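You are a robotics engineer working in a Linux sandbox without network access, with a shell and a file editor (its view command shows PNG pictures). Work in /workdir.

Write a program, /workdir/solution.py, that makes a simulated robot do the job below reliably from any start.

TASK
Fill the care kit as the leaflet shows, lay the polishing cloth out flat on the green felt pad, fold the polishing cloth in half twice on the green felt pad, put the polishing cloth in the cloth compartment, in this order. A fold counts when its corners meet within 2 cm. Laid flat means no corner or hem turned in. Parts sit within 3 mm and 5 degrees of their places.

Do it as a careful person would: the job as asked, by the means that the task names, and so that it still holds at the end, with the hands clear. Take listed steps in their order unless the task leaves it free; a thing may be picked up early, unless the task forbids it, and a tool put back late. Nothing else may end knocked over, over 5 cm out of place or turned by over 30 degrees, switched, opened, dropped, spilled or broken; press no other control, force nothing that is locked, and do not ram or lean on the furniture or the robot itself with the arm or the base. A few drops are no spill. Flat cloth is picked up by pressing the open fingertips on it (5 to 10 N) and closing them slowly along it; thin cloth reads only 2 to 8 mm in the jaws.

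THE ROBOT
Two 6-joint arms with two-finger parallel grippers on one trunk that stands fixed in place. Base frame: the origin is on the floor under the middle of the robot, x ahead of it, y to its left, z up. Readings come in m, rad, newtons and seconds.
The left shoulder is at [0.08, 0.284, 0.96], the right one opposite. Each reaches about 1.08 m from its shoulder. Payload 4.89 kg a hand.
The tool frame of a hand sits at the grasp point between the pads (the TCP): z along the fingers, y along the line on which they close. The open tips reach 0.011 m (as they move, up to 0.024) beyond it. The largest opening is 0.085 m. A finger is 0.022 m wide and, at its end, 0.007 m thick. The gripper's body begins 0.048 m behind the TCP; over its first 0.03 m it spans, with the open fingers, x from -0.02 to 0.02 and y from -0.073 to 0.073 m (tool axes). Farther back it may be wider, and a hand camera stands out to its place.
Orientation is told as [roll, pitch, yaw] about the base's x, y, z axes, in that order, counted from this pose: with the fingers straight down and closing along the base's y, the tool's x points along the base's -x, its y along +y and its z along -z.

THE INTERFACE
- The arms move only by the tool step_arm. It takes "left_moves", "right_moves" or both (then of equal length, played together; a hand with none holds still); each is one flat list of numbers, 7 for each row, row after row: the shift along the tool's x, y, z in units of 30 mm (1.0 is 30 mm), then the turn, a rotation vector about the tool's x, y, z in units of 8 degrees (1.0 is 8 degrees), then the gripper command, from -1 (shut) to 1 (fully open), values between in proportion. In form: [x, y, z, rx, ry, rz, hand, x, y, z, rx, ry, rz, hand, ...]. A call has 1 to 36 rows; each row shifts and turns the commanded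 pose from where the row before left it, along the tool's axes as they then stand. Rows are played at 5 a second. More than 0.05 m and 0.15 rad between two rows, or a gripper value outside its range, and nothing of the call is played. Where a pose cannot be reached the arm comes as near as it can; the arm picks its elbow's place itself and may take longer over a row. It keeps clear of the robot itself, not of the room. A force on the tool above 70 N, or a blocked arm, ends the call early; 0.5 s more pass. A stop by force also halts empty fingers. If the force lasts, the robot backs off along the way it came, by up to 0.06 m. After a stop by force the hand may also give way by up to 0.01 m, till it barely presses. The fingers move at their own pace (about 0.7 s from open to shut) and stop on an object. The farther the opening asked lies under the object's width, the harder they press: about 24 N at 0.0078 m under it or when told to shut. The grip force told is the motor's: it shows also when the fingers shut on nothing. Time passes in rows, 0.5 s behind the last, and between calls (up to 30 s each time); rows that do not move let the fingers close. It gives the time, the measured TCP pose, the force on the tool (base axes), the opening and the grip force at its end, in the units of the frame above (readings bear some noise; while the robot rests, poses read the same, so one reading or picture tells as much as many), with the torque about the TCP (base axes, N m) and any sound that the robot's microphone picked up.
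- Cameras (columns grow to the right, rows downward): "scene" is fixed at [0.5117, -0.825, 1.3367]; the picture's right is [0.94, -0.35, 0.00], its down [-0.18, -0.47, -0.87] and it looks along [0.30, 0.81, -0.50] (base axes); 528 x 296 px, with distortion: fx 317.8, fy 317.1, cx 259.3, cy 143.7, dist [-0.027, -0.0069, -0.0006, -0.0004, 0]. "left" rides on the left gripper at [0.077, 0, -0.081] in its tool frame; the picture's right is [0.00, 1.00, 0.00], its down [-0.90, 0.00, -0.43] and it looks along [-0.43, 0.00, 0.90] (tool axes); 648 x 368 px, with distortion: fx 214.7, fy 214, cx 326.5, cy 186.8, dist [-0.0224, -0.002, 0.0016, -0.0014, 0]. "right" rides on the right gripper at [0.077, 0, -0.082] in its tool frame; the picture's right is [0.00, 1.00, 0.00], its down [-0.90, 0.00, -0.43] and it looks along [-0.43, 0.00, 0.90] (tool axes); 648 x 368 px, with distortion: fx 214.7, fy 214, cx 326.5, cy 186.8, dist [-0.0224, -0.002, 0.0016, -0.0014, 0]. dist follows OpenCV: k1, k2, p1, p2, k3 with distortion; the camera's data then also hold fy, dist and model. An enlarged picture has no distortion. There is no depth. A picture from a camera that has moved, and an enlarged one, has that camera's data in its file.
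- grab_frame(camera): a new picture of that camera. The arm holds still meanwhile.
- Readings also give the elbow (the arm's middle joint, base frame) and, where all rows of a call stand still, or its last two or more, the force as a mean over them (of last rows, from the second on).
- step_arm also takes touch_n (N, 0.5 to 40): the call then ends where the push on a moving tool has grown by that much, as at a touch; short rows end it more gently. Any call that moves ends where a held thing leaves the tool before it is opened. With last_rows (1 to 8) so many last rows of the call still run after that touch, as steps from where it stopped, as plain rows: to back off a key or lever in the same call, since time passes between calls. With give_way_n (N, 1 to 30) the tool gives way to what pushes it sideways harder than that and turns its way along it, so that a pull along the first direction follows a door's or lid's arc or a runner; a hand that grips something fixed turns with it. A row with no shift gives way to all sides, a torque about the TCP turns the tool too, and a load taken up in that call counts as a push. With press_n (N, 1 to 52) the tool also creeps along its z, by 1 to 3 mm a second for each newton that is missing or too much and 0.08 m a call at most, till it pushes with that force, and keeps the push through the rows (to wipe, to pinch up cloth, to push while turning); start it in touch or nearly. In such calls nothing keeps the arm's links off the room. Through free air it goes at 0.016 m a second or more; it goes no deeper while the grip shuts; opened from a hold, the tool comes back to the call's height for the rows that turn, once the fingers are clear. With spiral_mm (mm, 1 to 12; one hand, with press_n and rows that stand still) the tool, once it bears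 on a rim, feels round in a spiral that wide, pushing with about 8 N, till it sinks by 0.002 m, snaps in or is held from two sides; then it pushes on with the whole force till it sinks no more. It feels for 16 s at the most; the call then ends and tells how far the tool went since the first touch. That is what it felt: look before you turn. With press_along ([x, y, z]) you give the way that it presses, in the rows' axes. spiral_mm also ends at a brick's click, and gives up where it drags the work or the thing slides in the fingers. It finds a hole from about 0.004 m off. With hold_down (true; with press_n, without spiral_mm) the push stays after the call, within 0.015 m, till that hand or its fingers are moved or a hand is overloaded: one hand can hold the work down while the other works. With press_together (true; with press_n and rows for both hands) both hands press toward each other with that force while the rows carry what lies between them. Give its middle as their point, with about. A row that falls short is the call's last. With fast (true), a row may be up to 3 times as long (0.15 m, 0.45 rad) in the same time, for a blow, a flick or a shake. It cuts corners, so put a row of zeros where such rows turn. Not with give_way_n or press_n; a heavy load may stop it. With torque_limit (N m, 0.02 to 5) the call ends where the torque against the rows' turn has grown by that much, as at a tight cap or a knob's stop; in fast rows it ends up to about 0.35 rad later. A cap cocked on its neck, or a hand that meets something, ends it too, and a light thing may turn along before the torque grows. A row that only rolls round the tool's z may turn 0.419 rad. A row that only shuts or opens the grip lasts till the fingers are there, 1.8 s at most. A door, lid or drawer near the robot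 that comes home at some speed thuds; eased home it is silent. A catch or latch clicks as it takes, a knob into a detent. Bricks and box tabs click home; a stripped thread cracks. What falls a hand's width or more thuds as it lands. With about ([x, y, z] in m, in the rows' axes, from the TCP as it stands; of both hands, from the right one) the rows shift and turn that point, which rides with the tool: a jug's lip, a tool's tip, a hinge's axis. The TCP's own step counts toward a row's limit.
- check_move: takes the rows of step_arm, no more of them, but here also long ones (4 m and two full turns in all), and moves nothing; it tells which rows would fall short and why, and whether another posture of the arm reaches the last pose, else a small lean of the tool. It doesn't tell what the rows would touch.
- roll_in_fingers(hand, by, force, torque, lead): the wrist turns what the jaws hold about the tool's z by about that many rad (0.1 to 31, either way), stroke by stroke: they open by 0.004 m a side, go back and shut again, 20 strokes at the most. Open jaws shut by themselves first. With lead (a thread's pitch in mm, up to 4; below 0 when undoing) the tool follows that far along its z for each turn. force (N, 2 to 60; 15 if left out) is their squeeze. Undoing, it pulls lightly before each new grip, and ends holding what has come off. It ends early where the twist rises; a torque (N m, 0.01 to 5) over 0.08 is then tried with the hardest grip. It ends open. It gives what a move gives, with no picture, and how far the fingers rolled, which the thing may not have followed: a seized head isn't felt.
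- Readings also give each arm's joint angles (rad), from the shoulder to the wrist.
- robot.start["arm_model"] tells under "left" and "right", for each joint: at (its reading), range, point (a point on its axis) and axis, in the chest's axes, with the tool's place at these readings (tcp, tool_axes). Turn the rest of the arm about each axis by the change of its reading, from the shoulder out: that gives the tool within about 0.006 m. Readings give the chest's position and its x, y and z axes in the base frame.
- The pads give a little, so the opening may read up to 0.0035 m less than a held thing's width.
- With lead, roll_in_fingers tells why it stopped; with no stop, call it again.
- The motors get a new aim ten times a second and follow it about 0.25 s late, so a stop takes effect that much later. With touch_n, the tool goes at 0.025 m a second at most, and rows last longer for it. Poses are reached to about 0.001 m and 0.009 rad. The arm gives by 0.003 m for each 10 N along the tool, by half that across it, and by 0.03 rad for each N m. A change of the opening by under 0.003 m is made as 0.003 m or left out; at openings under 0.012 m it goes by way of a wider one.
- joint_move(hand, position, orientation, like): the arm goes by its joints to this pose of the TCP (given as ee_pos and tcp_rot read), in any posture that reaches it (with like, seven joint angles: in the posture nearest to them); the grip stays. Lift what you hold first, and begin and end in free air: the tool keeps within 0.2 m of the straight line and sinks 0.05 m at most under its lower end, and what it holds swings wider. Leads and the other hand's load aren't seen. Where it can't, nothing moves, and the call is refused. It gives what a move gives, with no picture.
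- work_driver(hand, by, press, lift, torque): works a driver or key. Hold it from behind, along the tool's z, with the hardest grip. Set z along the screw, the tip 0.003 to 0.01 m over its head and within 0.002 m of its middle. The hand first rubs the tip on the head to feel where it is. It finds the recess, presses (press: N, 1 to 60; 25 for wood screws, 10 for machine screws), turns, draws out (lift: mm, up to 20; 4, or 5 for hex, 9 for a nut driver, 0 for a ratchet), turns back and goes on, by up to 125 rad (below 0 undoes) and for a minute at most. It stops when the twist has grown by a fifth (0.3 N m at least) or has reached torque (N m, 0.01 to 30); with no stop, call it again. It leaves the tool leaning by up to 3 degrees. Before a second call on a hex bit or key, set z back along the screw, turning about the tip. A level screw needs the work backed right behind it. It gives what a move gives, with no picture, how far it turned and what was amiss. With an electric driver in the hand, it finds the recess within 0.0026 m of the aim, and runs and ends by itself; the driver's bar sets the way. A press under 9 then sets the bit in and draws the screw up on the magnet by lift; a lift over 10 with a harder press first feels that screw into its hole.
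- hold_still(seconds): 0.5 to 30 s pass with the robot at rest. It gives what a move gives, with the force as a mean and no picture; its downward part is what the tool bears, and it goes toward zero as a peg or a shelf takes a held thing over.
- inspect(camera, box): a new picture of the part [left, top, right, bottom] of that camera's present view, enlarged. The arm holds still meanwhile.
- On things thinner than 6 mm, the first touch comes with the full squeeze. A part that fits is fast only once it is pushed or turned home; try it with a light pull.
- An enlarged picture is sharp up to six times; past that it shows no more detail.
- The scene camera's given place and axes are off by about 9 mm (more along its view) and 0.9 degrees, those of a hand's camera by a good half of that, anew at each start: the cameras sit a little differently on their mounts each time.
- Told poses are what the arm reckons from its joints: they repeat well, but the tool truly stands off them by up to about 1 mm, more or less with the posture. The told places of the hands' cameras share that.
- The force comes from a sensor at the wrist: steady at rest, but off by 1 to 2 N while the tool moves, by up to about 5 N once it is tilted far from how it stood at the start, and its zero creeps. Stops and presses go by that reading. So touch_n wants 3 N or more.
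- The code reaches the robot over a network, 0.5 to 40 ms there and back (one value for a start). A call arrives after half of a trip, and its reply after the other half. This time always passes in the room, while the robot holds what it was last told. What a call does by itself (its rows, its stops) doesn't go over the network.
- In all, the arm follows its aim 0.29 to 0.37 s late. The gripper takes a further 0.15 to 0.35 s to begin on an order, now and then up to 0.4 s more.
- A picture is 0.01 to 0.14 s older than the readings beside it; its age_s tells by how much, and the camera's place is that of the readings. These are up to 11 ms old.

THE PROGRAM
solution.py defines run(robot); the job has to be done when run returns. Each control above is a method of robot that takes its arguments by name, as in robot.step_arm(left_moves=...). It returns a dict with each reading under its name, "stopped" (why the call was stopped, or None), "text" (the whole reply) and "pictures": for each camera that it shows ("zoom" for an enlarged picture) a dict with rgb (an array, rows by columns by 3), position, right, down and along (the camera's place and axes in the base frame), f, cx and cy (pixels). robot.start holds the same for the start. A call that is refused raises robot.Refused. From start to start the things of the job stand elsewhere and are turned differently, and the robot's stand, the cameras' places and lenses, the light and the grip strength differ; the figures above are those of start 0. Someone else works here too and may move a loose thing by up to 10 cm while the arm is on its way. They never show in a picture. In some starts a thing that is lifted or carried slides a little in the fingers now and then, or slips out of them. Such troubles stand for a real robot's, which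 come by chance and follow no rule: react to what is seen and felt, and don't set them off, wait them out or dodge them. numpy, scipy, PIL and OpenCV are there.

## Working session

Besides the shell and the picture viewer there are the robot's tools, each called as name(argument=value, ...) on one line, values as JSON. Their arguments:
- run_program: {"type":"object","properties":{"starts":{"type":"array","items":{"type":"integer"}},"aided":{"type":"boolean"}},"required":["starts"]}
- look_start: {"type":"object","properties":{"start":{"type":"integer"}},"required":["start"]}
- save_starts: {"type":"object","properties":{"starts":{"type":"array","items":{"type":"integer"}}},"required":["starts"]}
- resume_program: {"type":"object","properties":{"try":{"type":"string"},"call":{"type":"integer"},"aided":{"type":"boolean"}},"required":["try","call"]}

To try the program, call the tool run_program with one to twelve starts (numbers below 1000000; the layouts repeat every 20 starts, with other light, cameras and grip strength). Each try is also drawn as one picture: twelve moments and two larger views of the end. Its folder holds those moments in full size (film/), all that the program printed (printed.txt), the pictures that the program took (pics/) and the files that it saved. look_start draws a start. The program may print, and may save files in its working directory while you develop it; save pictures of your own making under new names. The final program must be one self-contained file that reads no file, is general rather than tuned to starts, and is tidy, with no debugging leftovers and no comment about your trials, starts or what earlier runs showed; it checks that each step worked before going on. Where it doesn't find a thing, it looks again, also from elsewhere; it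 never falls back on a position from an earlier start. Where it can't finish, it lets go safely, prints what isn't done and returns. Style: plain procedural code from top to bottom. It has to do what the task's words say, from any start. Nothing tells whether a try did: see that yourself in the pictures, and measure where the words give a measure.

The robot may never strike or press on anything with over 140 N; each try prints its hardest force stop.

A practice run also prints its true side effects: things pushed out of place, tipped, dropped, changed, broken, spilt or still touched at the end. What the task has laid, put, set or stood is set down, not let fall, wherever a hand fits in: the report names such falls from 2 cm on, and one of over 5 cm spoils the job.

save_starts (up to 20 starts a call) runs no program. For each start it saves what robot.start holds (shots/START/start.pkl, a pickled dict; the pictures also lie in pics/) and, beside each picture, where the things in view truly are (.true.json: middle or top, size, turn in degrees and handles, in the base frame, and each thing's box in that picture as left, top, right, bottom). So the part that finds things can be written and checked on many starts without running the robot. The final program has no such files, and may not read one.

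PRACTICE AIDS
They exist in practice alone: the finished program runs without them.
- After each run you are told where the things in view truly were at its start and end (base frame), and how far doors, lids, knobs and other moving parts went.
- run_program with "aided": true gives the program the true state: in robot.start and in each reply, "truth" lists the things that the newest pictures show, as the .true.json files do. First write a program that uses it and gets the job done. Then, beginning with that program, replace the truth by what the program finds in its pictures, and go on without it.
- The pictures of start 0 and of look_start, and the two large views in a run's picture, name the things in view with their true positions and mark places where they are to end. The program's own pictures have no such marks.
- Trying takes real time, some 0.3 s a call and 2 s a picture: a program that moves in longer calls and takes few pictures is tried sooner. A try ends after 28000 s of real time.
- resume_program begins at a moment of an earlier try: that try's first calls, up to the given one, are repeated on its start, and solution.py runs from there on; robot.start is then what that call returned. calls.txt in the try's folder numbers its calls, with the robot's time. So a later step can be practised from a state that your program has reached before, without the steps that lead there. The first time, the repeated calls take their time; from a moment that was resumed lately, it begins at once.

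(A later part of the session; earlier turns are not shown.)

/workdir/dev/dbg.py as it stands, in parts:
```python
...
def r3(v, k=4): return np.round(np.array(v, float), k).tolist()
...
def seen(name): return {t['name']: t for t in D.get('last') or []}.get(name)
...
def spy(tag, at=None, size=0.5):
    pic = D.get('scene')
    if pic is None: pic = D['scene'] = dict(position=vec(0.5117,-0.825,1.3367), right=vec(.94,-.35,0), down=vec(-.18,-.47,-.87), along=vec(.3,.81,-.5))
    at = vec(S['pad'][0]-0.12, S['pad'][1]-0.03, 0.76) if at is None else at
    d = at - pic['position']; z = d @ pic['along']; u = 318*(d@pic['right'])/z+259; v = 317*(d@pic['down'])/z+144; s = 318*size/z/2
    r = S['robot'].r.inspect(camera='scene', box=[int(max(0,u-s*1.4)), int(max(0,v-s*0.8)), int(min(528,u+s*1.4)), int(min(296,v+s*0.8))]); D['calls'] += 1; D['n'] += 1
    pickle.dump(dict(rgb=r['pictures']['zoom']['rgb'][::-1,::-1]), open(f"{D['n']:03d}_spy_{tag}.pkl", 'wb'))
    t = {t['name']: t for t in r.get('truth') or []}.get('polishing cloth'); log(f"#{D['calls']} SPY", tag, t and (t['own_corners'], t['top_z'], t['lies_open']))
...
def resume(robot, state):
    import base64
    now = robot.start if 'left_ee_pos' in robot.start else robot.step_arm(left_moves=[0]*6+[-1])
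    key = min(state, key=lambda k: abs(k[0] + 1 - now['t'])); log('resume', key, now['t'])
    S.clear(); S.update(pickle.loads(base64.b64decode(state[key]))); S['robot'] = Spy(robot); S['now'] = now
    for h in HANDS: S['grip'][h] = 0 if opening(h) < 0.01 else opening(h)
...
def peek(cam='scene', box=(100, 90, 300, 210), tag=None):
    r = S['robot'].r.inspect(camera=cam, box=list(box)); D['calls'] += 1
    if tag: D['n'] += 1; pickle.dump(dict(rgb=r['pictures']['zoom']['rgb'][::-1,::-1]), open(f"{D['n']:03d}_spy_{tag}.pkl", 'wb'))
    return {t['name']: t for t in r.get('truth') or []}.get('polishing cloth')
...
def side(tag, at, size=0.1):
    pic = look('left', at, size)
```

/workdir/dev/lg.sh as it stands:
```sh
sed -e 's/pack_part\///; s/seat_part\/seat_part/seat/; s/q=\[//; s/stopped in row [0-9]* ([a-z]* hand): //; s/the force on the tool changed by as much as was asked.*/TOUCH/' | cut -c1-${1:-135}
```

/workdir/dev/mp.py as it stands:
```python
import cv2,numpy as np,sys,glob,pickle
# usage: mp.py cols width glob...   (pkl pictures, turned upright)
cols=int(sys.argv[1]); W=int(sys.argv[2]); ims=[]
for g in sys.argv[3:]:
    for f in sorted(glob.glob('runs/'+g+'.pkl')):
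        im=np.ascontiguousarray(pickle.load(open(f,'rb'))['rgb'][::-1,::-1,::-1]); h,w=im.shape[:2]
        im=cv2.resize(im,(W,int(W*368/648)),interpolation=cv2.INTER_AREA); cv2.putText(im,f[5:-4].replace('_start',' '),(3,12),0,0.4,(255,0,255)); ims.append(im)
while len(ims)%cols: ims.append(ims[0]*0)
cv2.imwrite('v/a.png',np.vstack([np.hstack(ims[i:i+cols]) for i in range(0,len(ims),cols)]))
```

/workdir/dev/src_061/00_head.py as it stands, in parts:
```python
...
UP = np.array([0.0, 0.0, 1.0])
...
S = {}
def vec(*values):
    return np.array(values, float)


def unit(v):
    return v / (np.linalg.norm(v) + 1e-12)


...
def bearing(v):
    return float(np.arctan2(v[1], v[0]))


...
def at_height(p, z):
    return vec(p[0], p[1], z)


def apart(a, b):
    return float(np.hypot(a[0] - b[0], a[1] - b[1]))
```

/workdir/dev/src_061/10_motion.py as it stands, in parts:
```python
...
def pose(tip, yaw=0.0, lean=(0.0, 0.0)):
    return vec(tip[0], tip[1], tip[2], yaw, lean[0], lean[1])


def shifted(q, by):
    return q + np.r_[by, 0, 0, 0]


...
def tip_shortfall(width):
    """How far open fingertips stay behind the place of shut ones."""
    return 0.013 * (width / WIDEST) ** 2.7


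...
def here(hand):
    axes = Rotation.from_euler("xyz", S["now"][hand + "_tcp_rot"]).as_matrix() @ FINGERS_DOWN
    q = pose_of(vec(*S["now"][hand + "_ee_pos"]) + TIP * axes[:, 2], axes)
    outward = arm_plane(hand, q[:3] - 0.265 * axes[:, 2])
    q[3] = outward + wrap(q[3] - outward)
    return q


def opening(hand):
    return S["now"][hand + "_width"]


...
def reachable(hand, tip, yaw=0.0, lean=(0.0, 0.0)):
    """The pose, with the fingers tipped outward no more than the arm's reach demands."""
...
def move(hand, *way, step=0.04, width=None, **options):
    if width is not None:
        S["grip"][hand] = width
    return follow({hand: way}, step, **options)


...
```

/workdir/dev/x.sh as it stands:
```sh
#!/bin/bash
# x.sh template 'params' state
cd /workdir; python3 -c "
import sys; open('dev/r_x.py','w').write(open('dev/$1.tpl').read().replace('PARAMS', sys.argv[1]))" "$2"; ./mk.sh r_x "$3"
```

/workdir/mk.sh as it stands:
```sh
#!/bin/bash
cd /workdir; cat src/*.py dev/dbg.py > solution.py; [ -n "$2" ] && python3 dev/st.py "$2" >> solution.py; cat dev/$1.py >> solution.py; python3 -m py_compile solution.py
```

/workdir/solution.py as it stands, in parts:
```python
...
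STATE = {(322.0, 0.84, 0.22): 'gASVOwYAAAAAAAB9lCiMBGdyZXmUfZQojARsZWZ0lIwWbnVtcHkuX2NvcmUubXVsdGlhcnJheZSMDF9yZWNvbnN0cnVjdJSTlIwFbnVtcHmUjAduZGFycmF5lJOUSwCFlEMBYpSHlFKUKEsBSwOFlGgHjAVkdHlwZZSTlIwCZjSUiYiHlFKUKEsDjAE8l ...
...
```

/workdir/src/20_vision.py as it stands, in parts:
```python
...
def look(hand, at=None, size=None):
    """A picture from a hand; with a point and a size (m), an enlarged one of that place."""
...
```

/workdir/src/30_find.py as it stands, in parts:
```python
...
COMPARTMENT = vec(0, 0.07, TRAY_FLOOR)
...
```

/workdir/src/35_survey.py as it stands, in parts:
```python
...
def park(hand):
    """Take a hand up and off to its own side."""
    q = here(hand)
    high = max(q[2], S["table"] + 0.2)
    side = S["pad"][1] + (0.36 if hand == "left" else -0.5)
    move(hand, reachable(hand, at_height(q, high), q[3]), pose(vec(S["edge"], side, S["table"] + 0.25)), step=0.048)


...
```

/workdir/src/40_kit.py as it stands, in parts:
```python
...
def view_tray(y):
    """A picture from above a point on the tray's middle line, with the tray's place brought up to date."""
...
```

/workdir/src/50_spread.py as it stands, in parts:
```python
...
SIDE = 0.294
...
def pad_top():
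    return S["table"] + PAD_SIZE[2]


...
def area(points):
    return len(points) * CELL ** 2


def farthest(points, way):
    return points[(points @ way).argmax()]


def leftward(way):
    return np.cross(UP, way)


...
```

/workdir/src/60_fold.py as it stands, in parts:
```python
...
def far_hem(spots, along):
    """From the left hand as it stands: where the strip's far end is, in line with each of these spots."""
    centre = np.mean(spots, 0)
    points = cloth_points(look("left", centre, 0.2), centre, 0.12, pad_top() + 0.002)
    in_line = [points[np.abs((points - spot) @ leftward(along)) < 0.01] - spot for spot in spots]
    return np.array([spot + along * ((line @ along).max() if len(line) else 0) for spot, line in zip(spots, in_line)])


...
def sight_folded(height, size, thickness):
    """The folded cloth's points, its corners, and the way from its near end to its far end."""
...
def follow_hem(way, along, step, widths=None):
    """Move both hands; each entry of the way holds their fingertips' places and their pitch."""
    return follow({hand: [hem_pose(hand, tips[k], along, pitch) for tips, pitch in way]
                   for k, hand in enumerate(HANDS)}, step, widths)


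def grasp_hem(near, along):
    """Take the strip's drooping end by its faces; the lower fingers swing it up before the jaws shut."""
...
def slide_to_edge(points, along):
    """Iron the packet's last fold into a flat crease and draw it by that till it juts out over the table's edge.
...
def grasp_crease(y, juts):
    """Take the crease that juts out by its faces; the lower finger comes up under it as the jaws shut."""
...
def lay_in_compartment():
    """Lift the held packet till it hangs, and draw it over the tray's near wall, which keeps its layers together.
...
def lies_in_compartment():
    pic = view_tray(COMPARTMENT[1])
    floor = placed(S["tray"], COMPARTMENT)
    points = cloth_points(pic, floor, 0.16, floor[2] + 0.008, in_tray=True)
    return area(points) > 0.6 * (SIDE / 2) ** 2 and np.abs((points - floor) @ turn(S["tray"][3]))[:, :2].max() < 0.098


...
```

View /workdir/v/a.png

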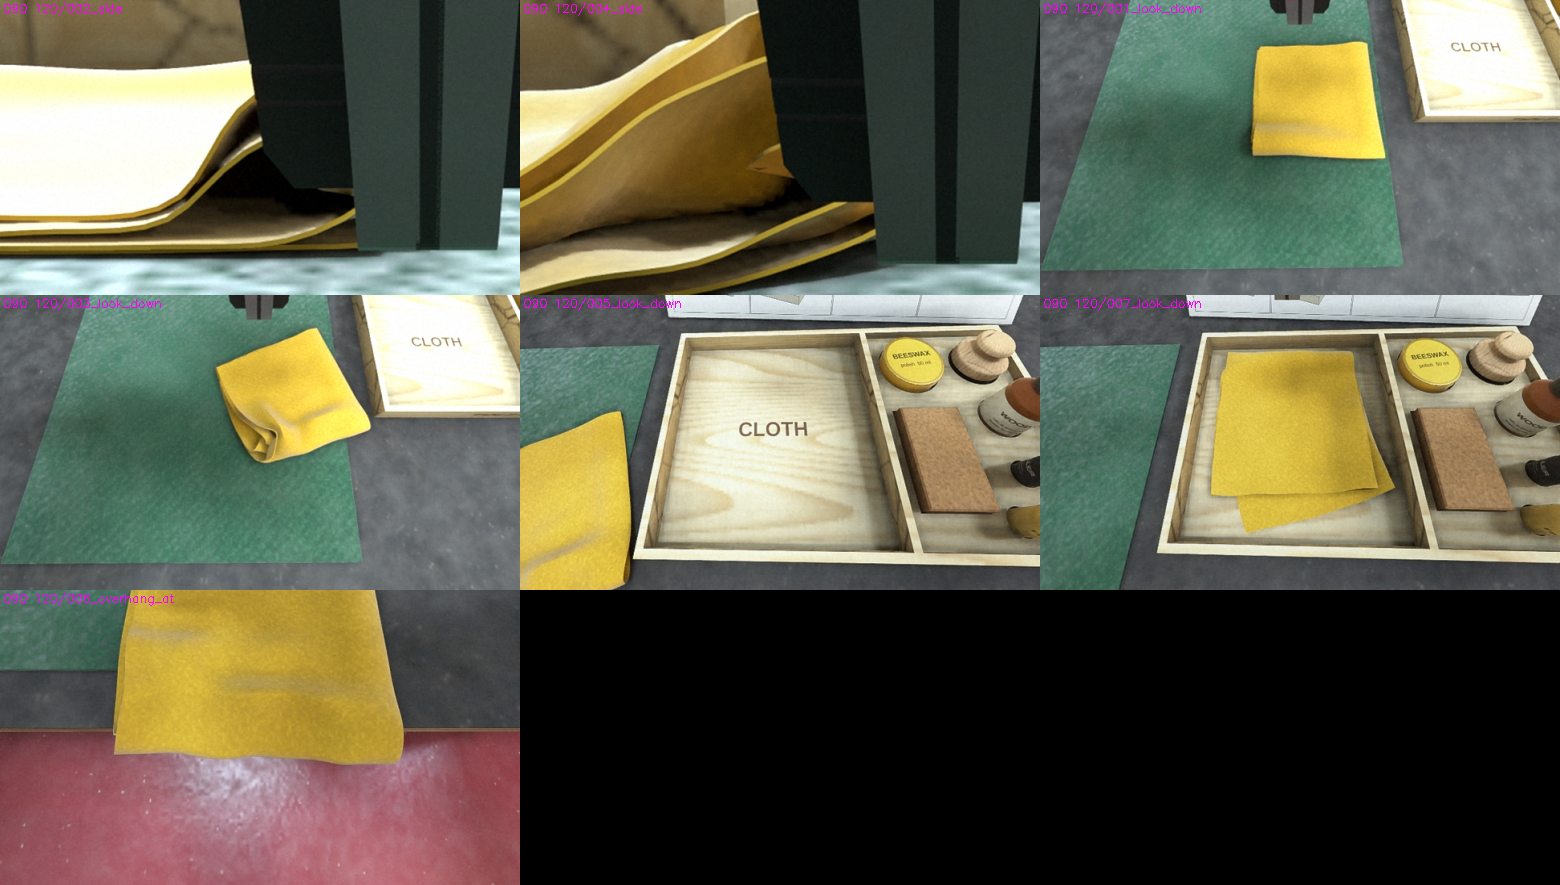

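```bash
cd /workdir; cat > dev/x12.tpl <<'E'

P = dict(ws=(0.08,), h=0.007, pitch=0.6, yaw=2.8, view=1); P.update(PARAMS)
_short = short
def short(): return _short(peek(box=(60, 70, 330, 230)))
def sideview(c):
    if P['view']: move('left', pose(vec(c[1][0] + 0.055, c[1][1] + 0.075, 0.77), -1.57, (0, -0.75))); side('a', c[1] + (0.015, 0, 0.005), 0.08)
    park('left')
def iron(points, along):
    across = leftward(along); middle = ((points @ across).max() + (points @ across).min()) / 2
    line = points[np.abs(points @ across - middle) < 0.001]
    crease, hem = farthest(line, -along), farthest(line, along)
    pin = reachable('left', at_height(hem - 0.03 * along, pad_top() - tip_shortfall(0.07)), bearing(along) + P['yaw'])
    move('left', shifted(pin, 0.08 * UP), shifted(pin, 0.014 * UP), width=0.07)
    move('left', shifted(pin, -0.002 * UP), step=0.003, touch_n=3)
    move('left', shifted(here('left'), -0.002 * UP)); print('pin', S['now']['left_wrist_force'], r3(here('left')))
    for w in P['ws']:
        level = pad_top() - tip_shortfall(w) * np.cos(P['pitch']) + 0.011 * np.sin(P['pitch'])
        ahead = tip_shortfall(w) * np.sin(P['pitch']) + 0.011 * np.cos(P['pitch'])
        way = [pose(at_height(crease + (b + ahead) * along, level + h), bearing(along), P['pitch'] * along[:2]) for b, h in ((0.0, 0.07), (0.045, 0.035), (0.045, P['h'] + 0.002), (0.015, P['h']), (-0.018, P['h']), (-0.025, 0.04))]
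        print(move('right', *way[:3], step=0.04, width=w), move('right', *way[3:], step=0.006), S['now']['text'][:0])
        print(w, short(), peek()['top_z'])
    move('right', shifted(way[-1], vec(-0.05, -0.05, 0.1)))
    move('left', shifted(pin, 0.08 * UP))
def run(robot):
    resume(robot, STATE)
    p, c, along = sight_folded(0.22, 0.36, 0.005); print(short(), seen('polishing cloth')['top_z'], area(p) / np.ptp(p @ along) / np.ptp(p @ leftward(along)))
    iron(p, along)
    p, c, along = sight_folded(0.22, 0.36, 0.005); print(short(), seen('polishing cloth')['top_z'], area(p) / np.ptp(p @ along) / np.ptp(p @ leftward(along)))
    sideview(c); view_tray(COMPARTMENT[1])
    y, juts = slide_to_edge(p, along); print('juts', juts, short())
    if grasp_crease(y, juts):
        print(opening('right')); lay_in_compartment(); print(lies_in_compartment(), short())
E
dev/x.sh x12 '{}' 085_start120/packet.state
```

```text
(no output)
```

resume_program(try="085_start120", call=176, aided=true)

```text
start 120: the program ran to its end; ended at 404 s after 40 calls; force stops 0; side effects: none; picture: runs/091_start120/film.png
truly, at the start (base frame, m): cork block middle [0.742, -0.123, 0.755], turned 178.0 degrees; wax tin middle [0.687, -0.008, 0.756], turned -85.0 degrees; wax brush middle [0.757, -0.22, 0.77], turned -63.0 degrees; oil bottle middle [0.757, -0.307, 0.786], turned -105.0 degrees; yellow wax stick middle [0.7, -0.277, 0.771], turned -88.0 degrees; red wax stick middle [0.686, -0.15, 0.771], turned 168.0 degrees; black wax stick middle [0.776, -0.425, 0.771], turned 149.0 degrees; polishing cloth middle [0.948, 0.533, 0.757], its own corners [[0.846, 0.575, 0.741], [0.845, 0.498, 0.75], [1.034, 0.529, 0.741], [0.968, 0.628, 0.742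]], 30% lying open; green felt pad top [0.845, 0.215, 0.743], turned -90.0 degrees; cloth compartment top [0.912, -0.1, 0.746], turned -90.0 degrees; care kit tray middle [0.912, -0.17, 0.757], turned -90.0 degrees
truly, at the end (base frame, m): cork block middle [0.881, -0.237, 0.761], turned 90.0 degrees; wax tin middle [0.97, -0.239, 0.762], turned -84.0 degrees; wax brush middle [0.971, -0.303, 0.776], turned -63.0 degrees; oil bottle middle [0.916, -0.303, 0.792], turned -105.0 degrees; yellow wax stick middle [0.835, -0.28, 0.777], turned -89.0 degrees; red wax stick middle [0.835, -0.319, 0.777], turned 168.0 degrees; black wax stick middle [0.868, -0.3, 0.777], turned 147.0 degrees; polishing cloth middle [0.911, -0.112, 0.755], its own corners [[0.823, -0.073, 0.748], [0.829, -0.067, 0.753], [0.853, -0.074, 0.746], [0.826, -0.082, 0.747]], 23% lying open; green felt pad top [0.845, 0.215, 0.743], turned -90.0 degrees; cloth compartment top [0.912, -0.099, 0.746], turned -90.0 degrees; care kit tray middle [0.912, -0.169, 0.757], turned -90.0 degrees; leaflet middle [1.145, -0.18, 0.873], turned -94.0 degrees
[[-1, 1, 0], [-2, 1, -1], [2, -4, 2], 'max', 7] 0.767 0.9419572667307551
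pin [-0.5, -0.5, 3.7] [0.8845, 0.1265, 0.7393, 2.836, 0.0012, 0.0038]
False True 
0.08 [[-1, 1, 1], [-1, 1, -1], [2, -4, 3], 'max', 7] 0.76
[[-1, 1, 0], [-1, 1, -1], [2, -3, 2], 'max', 6] 0.76 0.9512421913658087
juts 0.01100000000000001 [[-2, 2, 0], [5, -6, 0], [-6, -2, 3], 'max', 11]
0.0024
False [[-6, -6, -5], [-27, -8, 1], [14, -8, -4], 'max', 30]
```

```bash
cd /workdir && d=$(ls -d runs/09*_start120 | tail -1 | cut -c6-); grep " iron" runs/$d/log.txt | dev/lg.sh 200 | cut -c1-200; python3 dev/mp.py 3 520 "$d/*side*" "$d/*look_down*" "$d/*overhang*"
```

```text
#5 t=329.4 iron l 0.8845, 0.1263, 0.7491, 2.836, -0.0019, 0.0006] F=[-0.1, 0.1, 0.4] w=0.0701  
#6 t=331.2 iron l 0.8844, 0.1264, 0.7396, 2.835, 0.0006, 0.0019] F=[-0.1, -0.4, 1.5] w=0.0703 TOUCH
#7 t=332.1 iron l 0.8845, 0.1265, 0.7393, 2.836, 0.0012, 0.0038] F=[-0.5, -0.5, 3.7] w=0.0703  
#8 t=335.5 iron r 0.8052, 0.1228, 0.7967, 0.031, 0.5997, 0.0186] F=[0.1, 0.2, -0.6] w=0.08  ['right hand out of reach, approached as far as the arm can: row 13 (row 13: the arm would meet the other ar
#9 t=340.3 iron r 0.7626, 0.1202, 0.78, 0.031, 0.5997, 0.0186] F=[0.4, 0.1, -0.1] w=0.08  
#12 t=342.0 iron r 0.7137, 0.0706, 0.8802, 0.031, 0.6017, 0.0187] F=[0.5, -0.5, -0.8] w=0.08  
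#13 t=343.1 iron l 0.8831, 0.1269, 0.8129, 2.827, 0.0073, -0.0003] F=[0.0, 0.0, -0.3] w=0.0701  
```

View /workdir/v/a.png

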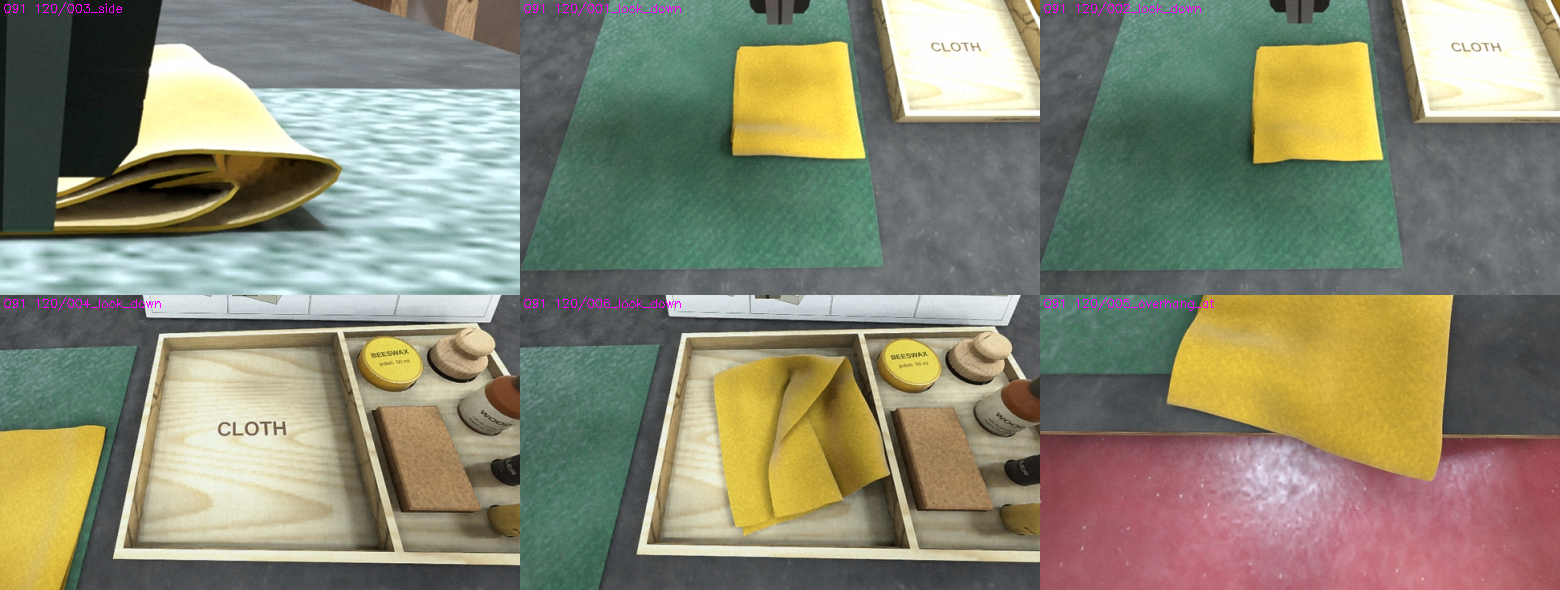

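```bash
cd /workdir; grep -H "STATE strip" runs/085_start{120,121,133,123,127}/log.txt runs/078_start104/log.txt; cat > dev/x13.tpl <<'E'

P = dict(film=1, way=None); P.update(PARAMS)
_short = short
def short(): return _short(peek(box=(60, 70, 330, 230)))
def fold_again(corners, along):
    far_left, near_left, near_right, far_right = corners
    near = np.array([near_left - 0.022 * leftward(along), near_right + 0.026 * leftward(along)])
    near -= np.outer(near[:, 0] - S["edge"] + 0.009, along) / along[0]
    far = far_left - np.outer((0.022, 0.022 + apart(*near)), unit(far_left - far_right))
    bite = SIDE - np.linalg.norm(far - near, axis=1); print('bite', bite)
    if bite.min() < 0.004 or not grasp_hem(near, along):
        return False
    mid = far - SIDE / 2 * along
    def arch(end, stations):
        way = [(near + share * (end - near) + height * UP, pitch) for share, height, pitch in stations]
        if P['film']:
            for w in way:
                follow_hem([w], along, 0.02); print(r3((w[0] - mid)[:, [0, 2]] * 1000, 0)); spy('fold', mid[1] + vec(0, 0, 0.03), 0.13); look('left', mid[0] + 0.02 * leftward(along), 0.16)
        else: follow_hem(way, along, 0.02)
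    way = P['way'] or ((0.03, 0.045, 0.9), (0.15, 0.075, 0.55), (0.32, 0.085, 0.2), (0.5, 0.08, 0), (0.66, 0.07, -0.15), (0.76, 0.057, -0.2), (0.85, 0.045, -0.2))
    arch(far - np.outer(bite + 0.02, along), way[:5])
    end = far_hem(far, along) - np.outer(bite + 0.015, along)
    arch(end, way[5:] + ((1, 0.019, 0),))
    follow_hem([(end + ahead * along + height * UP, 0) for ahead, height in ((0.012, 0.019), (0.03, 0.016), (0.03, 0.046))], along, 0.005, [0.03] * 3)
    follow_hem([(end + 0.04 * np.outer((1, -1), leftward(along)) + 0.13 * UP, 0)], along, 0.04)
    return True
def run(robot):
    resume(robot, STATE)
    p, c, along = sight_folded(0.26, 0.44, 0.002)
    fold_again(c, along)
    p, c, along = sight_folded(0.22, 0.36, 0.005); print(short(), seen('polishing cloth')['top_z'], area(p) / np.ptp(p @ along) / np.ptp(p @ leftward(along)))
    move('left', pose(vec(c[1][0] + 0.055, c[1][1] + 0.075, 0.77), -1.57, (0, -0.75))); side('a', c[1] + (0.015, 0, 0.005), 0.08)
E
dev/x.sh x13 '{}' 085_start120/strip.state
```

```text
runs/085_start120/log.txt:STATE strip 163
runs/085_start121/log.txt:STATE strip 186
runs/085_start133/log.txt:STATE strip 195
runs/085_start123/log.txt:STATE strip 157
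runs/085_start127/log.txt:STATE strip 170
runs/078_start104/log.txt:STATE strip 182
```

resume_program(try="085_start120", call=163, aided=true)

```text
start 120: the program ran to its end; ended at 323 s after 38 calls; force stops 0; side effects: none; picture: runs/092_start120/film.png
truly, at the start (base frame, m): cork block middle [0.742, -0.123, 0.755], turned 178.0 degrees; wax tin middle [0.687, -0.008, 0.756], turned -85.0 degrees; wax brush middle [0.757, -0.22, 0.77], turned -63.0 degrees; oil bottle middle [0.757, -0.307, 0.786], turned -105.0 degrees; yellow wax stick middle [0.7, -0.277, 0.771], turned -88.0 degrees; red wax stick middle [0.686, -0.15, 0.771], turned 168.0 degrees; black wax stick middle [0.776, -0.425, 0.771], turned 149.0 degrees; polishing cloth middle [0.948, 0.533, 0.757], its own corners [[0.846, 0.575, 0.741], [0.845, 0.498, 0.75], [1.034, 0.529, 0.741], [0.968, 0.628, 0.742]], 30% lying open; green felt pad top [0.845, 0.215, 0.743], turned -90.0 degrees; cloth compartment top [0.912, -0.1, 0.746], turned -90.0 degrees; care kit tray middle [0.912, -0.17, 0.757], turned -90.0 degrees
truly, at the end (base frame, m): cork block middle [0.881, -0.237, 0.761], turned 90.0 degrees; wax tin middle [0.97, -0.239, 0.762], turned -84.0 degrees; wax brush middle [0.971, -0.303, 0.776], turned -63.0 degrees; oil bottle middle [0.916, -0.303, 0.792], turned -105.0 degrees; yellow wax stick middle [0.835, -0.28, 0.777], turned -89.0 degrees; red wax stick middle [0.835, -0.319, 0.777], turned 168.0 degrees; black wax stick middle [0.868, -0.3, 0.777], turned 147.0 degrees; polishing cloth middle [0.843, 0.125, 0.747], its own corners [[0.91, 0.196, 0.745], [0.909, 0.196, 0.744], [0.91, 0.193, 0.747], [0.911, 0.194, 0.746]], 25% lying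 open; green felt pad top [0.845, 0.215, 0.743], turned -90.0 degrees; cloth compartment top [0.912, -0.099, 0.746], turned -90.0 degrees; care kit tray middle [0.912, -0.169, 0.757], turned -90.0 degrees
bite [0.02047225 0.0183899 ]
[[-120.0, 45.0], [-121.0, 45.0]]
[[-92.0, 75.0], [-93.0, 75.0]]
[[-52.0, 85.0], [-53.0, 85.0]]
[[-10.0, 80.0], [-10.0, 80.0]]
[[27.0, 70.0], [28.0, 70.0]]
[[55.0, 57.0], [56.0, 57.0]]
[[77.0, 45.0], [78.0, 45.0]]
[[112.0, 19.0], [115.0, 19.0]]
[[1, 0, 1], [1, 1, -1], [1, -2, 2], 'max', 4] 0.768 0.9324018843429231
```

```bash
cd /workdir && d=$(ls -d runs/09*_start120 | tail -1 | cut -c6-); python3 dev/mp.py 4 450 "$d/*spy*" "$d/*arch*" "$d/*side*"
```

```text
(no output)
```

View /workdir/v/a.png

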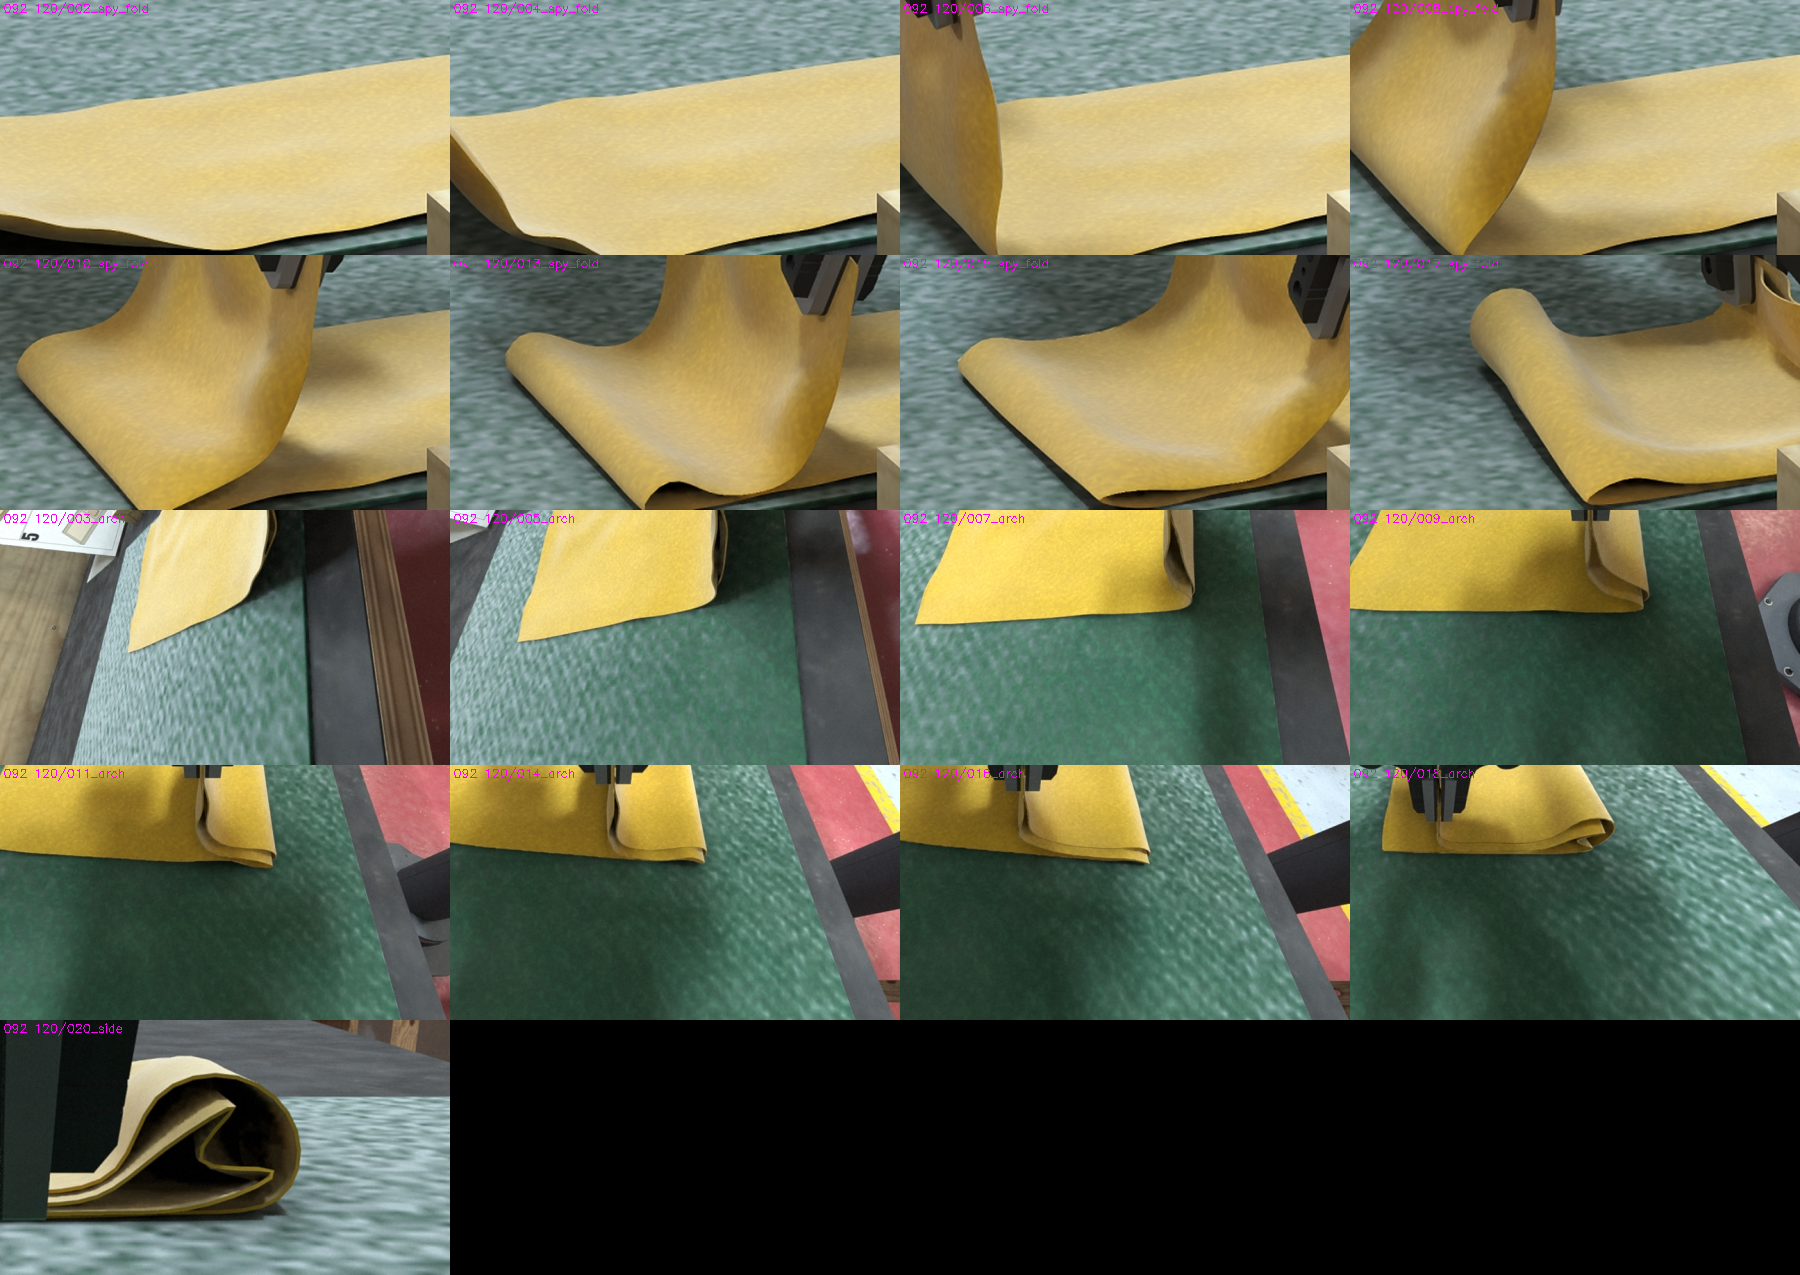

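```bash
cd /workdir && dev/x.sh x13 "dict(way=((0.03,.045,.9),(0.15,.08,.55),(0.32,.098,.2),(0.52,.098,0),(0.68,.089,-.15),(0.8,.071,-.2),(0.9,.047,-.2)))" 085_start120/strip.state
```

```text
(no output)
```

resume_program(try="085_start120", call=163, aided=true)

```text
start 120: the program ran to its end; ended at 326 s after 38 calls; force stops 0; side effects: none; picture: runs/093_start120/film.png
truly, at the start (base frame, m): cork block middle [0.742, -0.123, 0.755], turned 178.0 degrees; wax tin middle [0.687, -0.008, 0.756], turned -85.0 degrees; wax brush middle [0.757, -0.22, 0.77], turned -63.0 degrees; oil bottle middle [0.757, -0.307, 0.786], turned -105.0 degrees; yellow wax stick middle [0.7, -0.277, 0.771], turned -88.0 degrees; red wax stick middle [0.686, -0.15, 0.771], turned 168.0 degrees; black wax stick middle [0.776, -0.425, 0.771], turned 149.0 degrees; polishing cloth middle [0.948, 0.533, 0.757], its own corners [[0.846, 0.575, 0.741], [0.845, 0.498, 0.75], [1.034, 0.529, 0.741], [0.968, 0.628, 0.742]], 30% lying open; green felt pad top [0.845, 0.215, 0.743], turned -90.0 degrees; cloth compartment top [0.912, -0.1, 0.746], turned -90.0 degrees; care kit tray middle [0.912, -0.17, 0.757], turned -90.0 degrees
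truly, at the end (base frame, m): cork block middle [0.881, -0.237, 0.761], turned 90.0 degrees; wax tin middle [0.97, -0.239, 0.762], turned -84.0 degrees; wax brush middle [0.971, -0.303, 0.776], turned -63.0 degrees; oil bottle middle [0.916, -0.303, 0.792], turned -105.0 degrees; yellow wax stick middle [0.835, -0.28, 0.777], turned -89.0 degrees; red wax stick middle [0.835, -0.319, 0.777], turned 168.0 degrees; black wax stick middle [0.868, -0.3, 0.777], turned 147.0 degrees; polishing cloth middle [0.842, 0.125, 0.746], its own corners [[0.909, 0.196, 0.745], [0.909, 0.196, 0.744], [0.912, 0.194, 0.747], [0.913, 0.194, 0.746]], 26% lying open; green felt pad top [0.845, 0.215, 0.743], turned -90.0 degrees; cloth compartment top [0.912, -0.099, 0.746], turned -90.0 degrees; care kit tray middle [0.912, -0.169, 0.757], turned -90.0 degrees
bite [0.02047225 0.0183899 ]
[[-120.0, 45.0], [-121.0, 45.0]]
[[-92.0, 80.0], [-93.0, 80.0]]
[[-52.0, 98.0], [-53.0, 98.0]]
[[-5.0, 98.0], [-5.0, 98.0]]
[[32.0, 89.0], [33.0, 89.0]]
[[65.0, 71.0], [66.0, 71.0]]
[[89.0, 47.0], [90.0, 47.0]]
[[113.0, 19.0], [115.0, 19.0]]
[[0, 0, 1], [1, 0, -1], [4, -2, 2], 'max', 5] 0.759 0.9493652389617665
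```

```bash
cd /workdir && d=$(ls -d runs/09*_start120 | tail -1 | cut -c6-); python3 dev/mp.py 6 300 "$d/00[68]*spy*" "$d/01*spy*" "$d/009*arch*" "$d/01*arch*" "$d/*side*"
```

```text
(no output)
```

View /workdir/v/a.png

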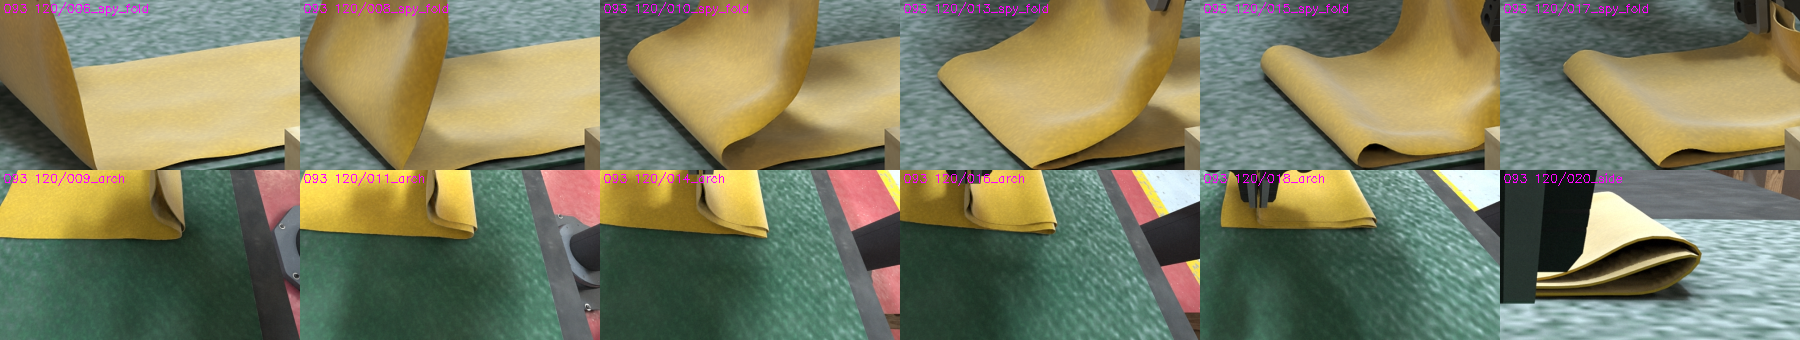

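```bash
cd /workdir && dev/x.sh x13 "dict(way=((0.03,.045,.9),(0.15,.08,.55),(0.32,.108,.2),(0.52,.116,0),(0.68,.105,-.15),(0.8,.082,-.2),(0.9,.052,-.2)))" 085_start120/strip.state
```

```text
(no output)
```

resume_program(try="085_start120", call=163, aided=true)

```text
start 120: the program ran to its end; ended at 323 s after 38 calls; force stops 0; side effects: none; picture: runs/094_start120/film.png
truly, at the start (base frame, m): cork block middle [0.742, -0.123, 0.755], turned 178.0 degrees; wax tin middle [0.687, -0.008, 0.756], turned -85.0 degrees; wax brush middle [0.757, -0.22, 0.77], turned -63.0 degrees; oil bottle middle [0.757, -0.307, 0.786], turned -105.0 degrees; yellow wax stick middle [0.7, -0.277, 0.771], turned -88.0 degrees; red wax stick middle [0.686, -0.15, 0.771], turned 168.0 degrees; black wax stick middle [0.776, -0.425, 0.771], turned 149.0 degrees; polishing cloth middle [0.948, 0.533, 0.757], its own corners [[0.846, 0.575, 0.741], [0.845, 0.498, 0.75], [1.034, 0.529, 0.741], [0.968, 0.628, 0.742]], 30% lying open; green felt pad top [0.845, 0.215, 0.743], turned -90.0 degrees; cloth compartment top [0.912, -0.1, 0.746], turned -90.0 degrees; care kit tray middle [0.912, -0.17, 0.757], turned -90.0 degrees
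truly, at the end (base frame, m): cork block middle [0.881, -0.237, 0.761], turned 90.0 degrees; wax tin middle [0.97, -0.239, 0.762], turned -84.0 degrees; wax brush middle [0.971, -0.303, 0.776], turned -63.0 degrees; oil bottle middle [0.916, -0.303, 0.792], turned -105.0 degrees; yellow wax stick middle [0.835, -0.28, 0.777], turned -89.0 degrees; red wax stick middle [0.835, -0.319, 0.777], turned 168.0 degrees; black wax stick middle [0.868, -0.3, 0.777], turned 147.0 degrees; polishing cloth middle [0.84, 0.125, 0.746], its own corners [[0.906, 0.198, 0.744], [0.907, 0.197, 0.744], [0.901, 0.189, 0.76], [0.913, 0.193, 0.746]], 27% lying open; green felt pad top [0.845, 0.215, 0.743], turned -90.0 degrees; cloth compartment top [0.912, -0.099, 0.746], turned -90.0 degrees; care kit tray middle [0.912, -0.169, 0.757], turned -90.0 degrees
bite [0.02131928 0.01854305]
[[-119.0, 45.0], [-121.0, 45.0]]
[[-91.0, 80.0], [-93.0, 80.0]]
[[-52.0, 108.0], [-53.0, 108.0]]
[[-5.0, 116.0], [-5.0, 116.0]]
[[32.0, 105.0], [33.0, 105.0]]
[[64.0, 82.0], [66.0, 82.0]]
[[87.0, 52.0], [90.0, 52.0]]
[[111.0, 19.0], [114.0, 19.0]]
[[-1, 1, 0], [12, 4, -14], [0, -6, 9], 'max', 19] 0.76 0.9518633004817671
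```

```bash
cd /workdir && d=$(ls -d runs/09*_start120 | tail -1 | cut -c6-); python3 dev/mp.py 6 300 "$d/00[68]*spy*" "$d/01*spy*" "$d/009*arch*" "$d/01*arch*" "$d/*side*"
```

```text
(no output)
```

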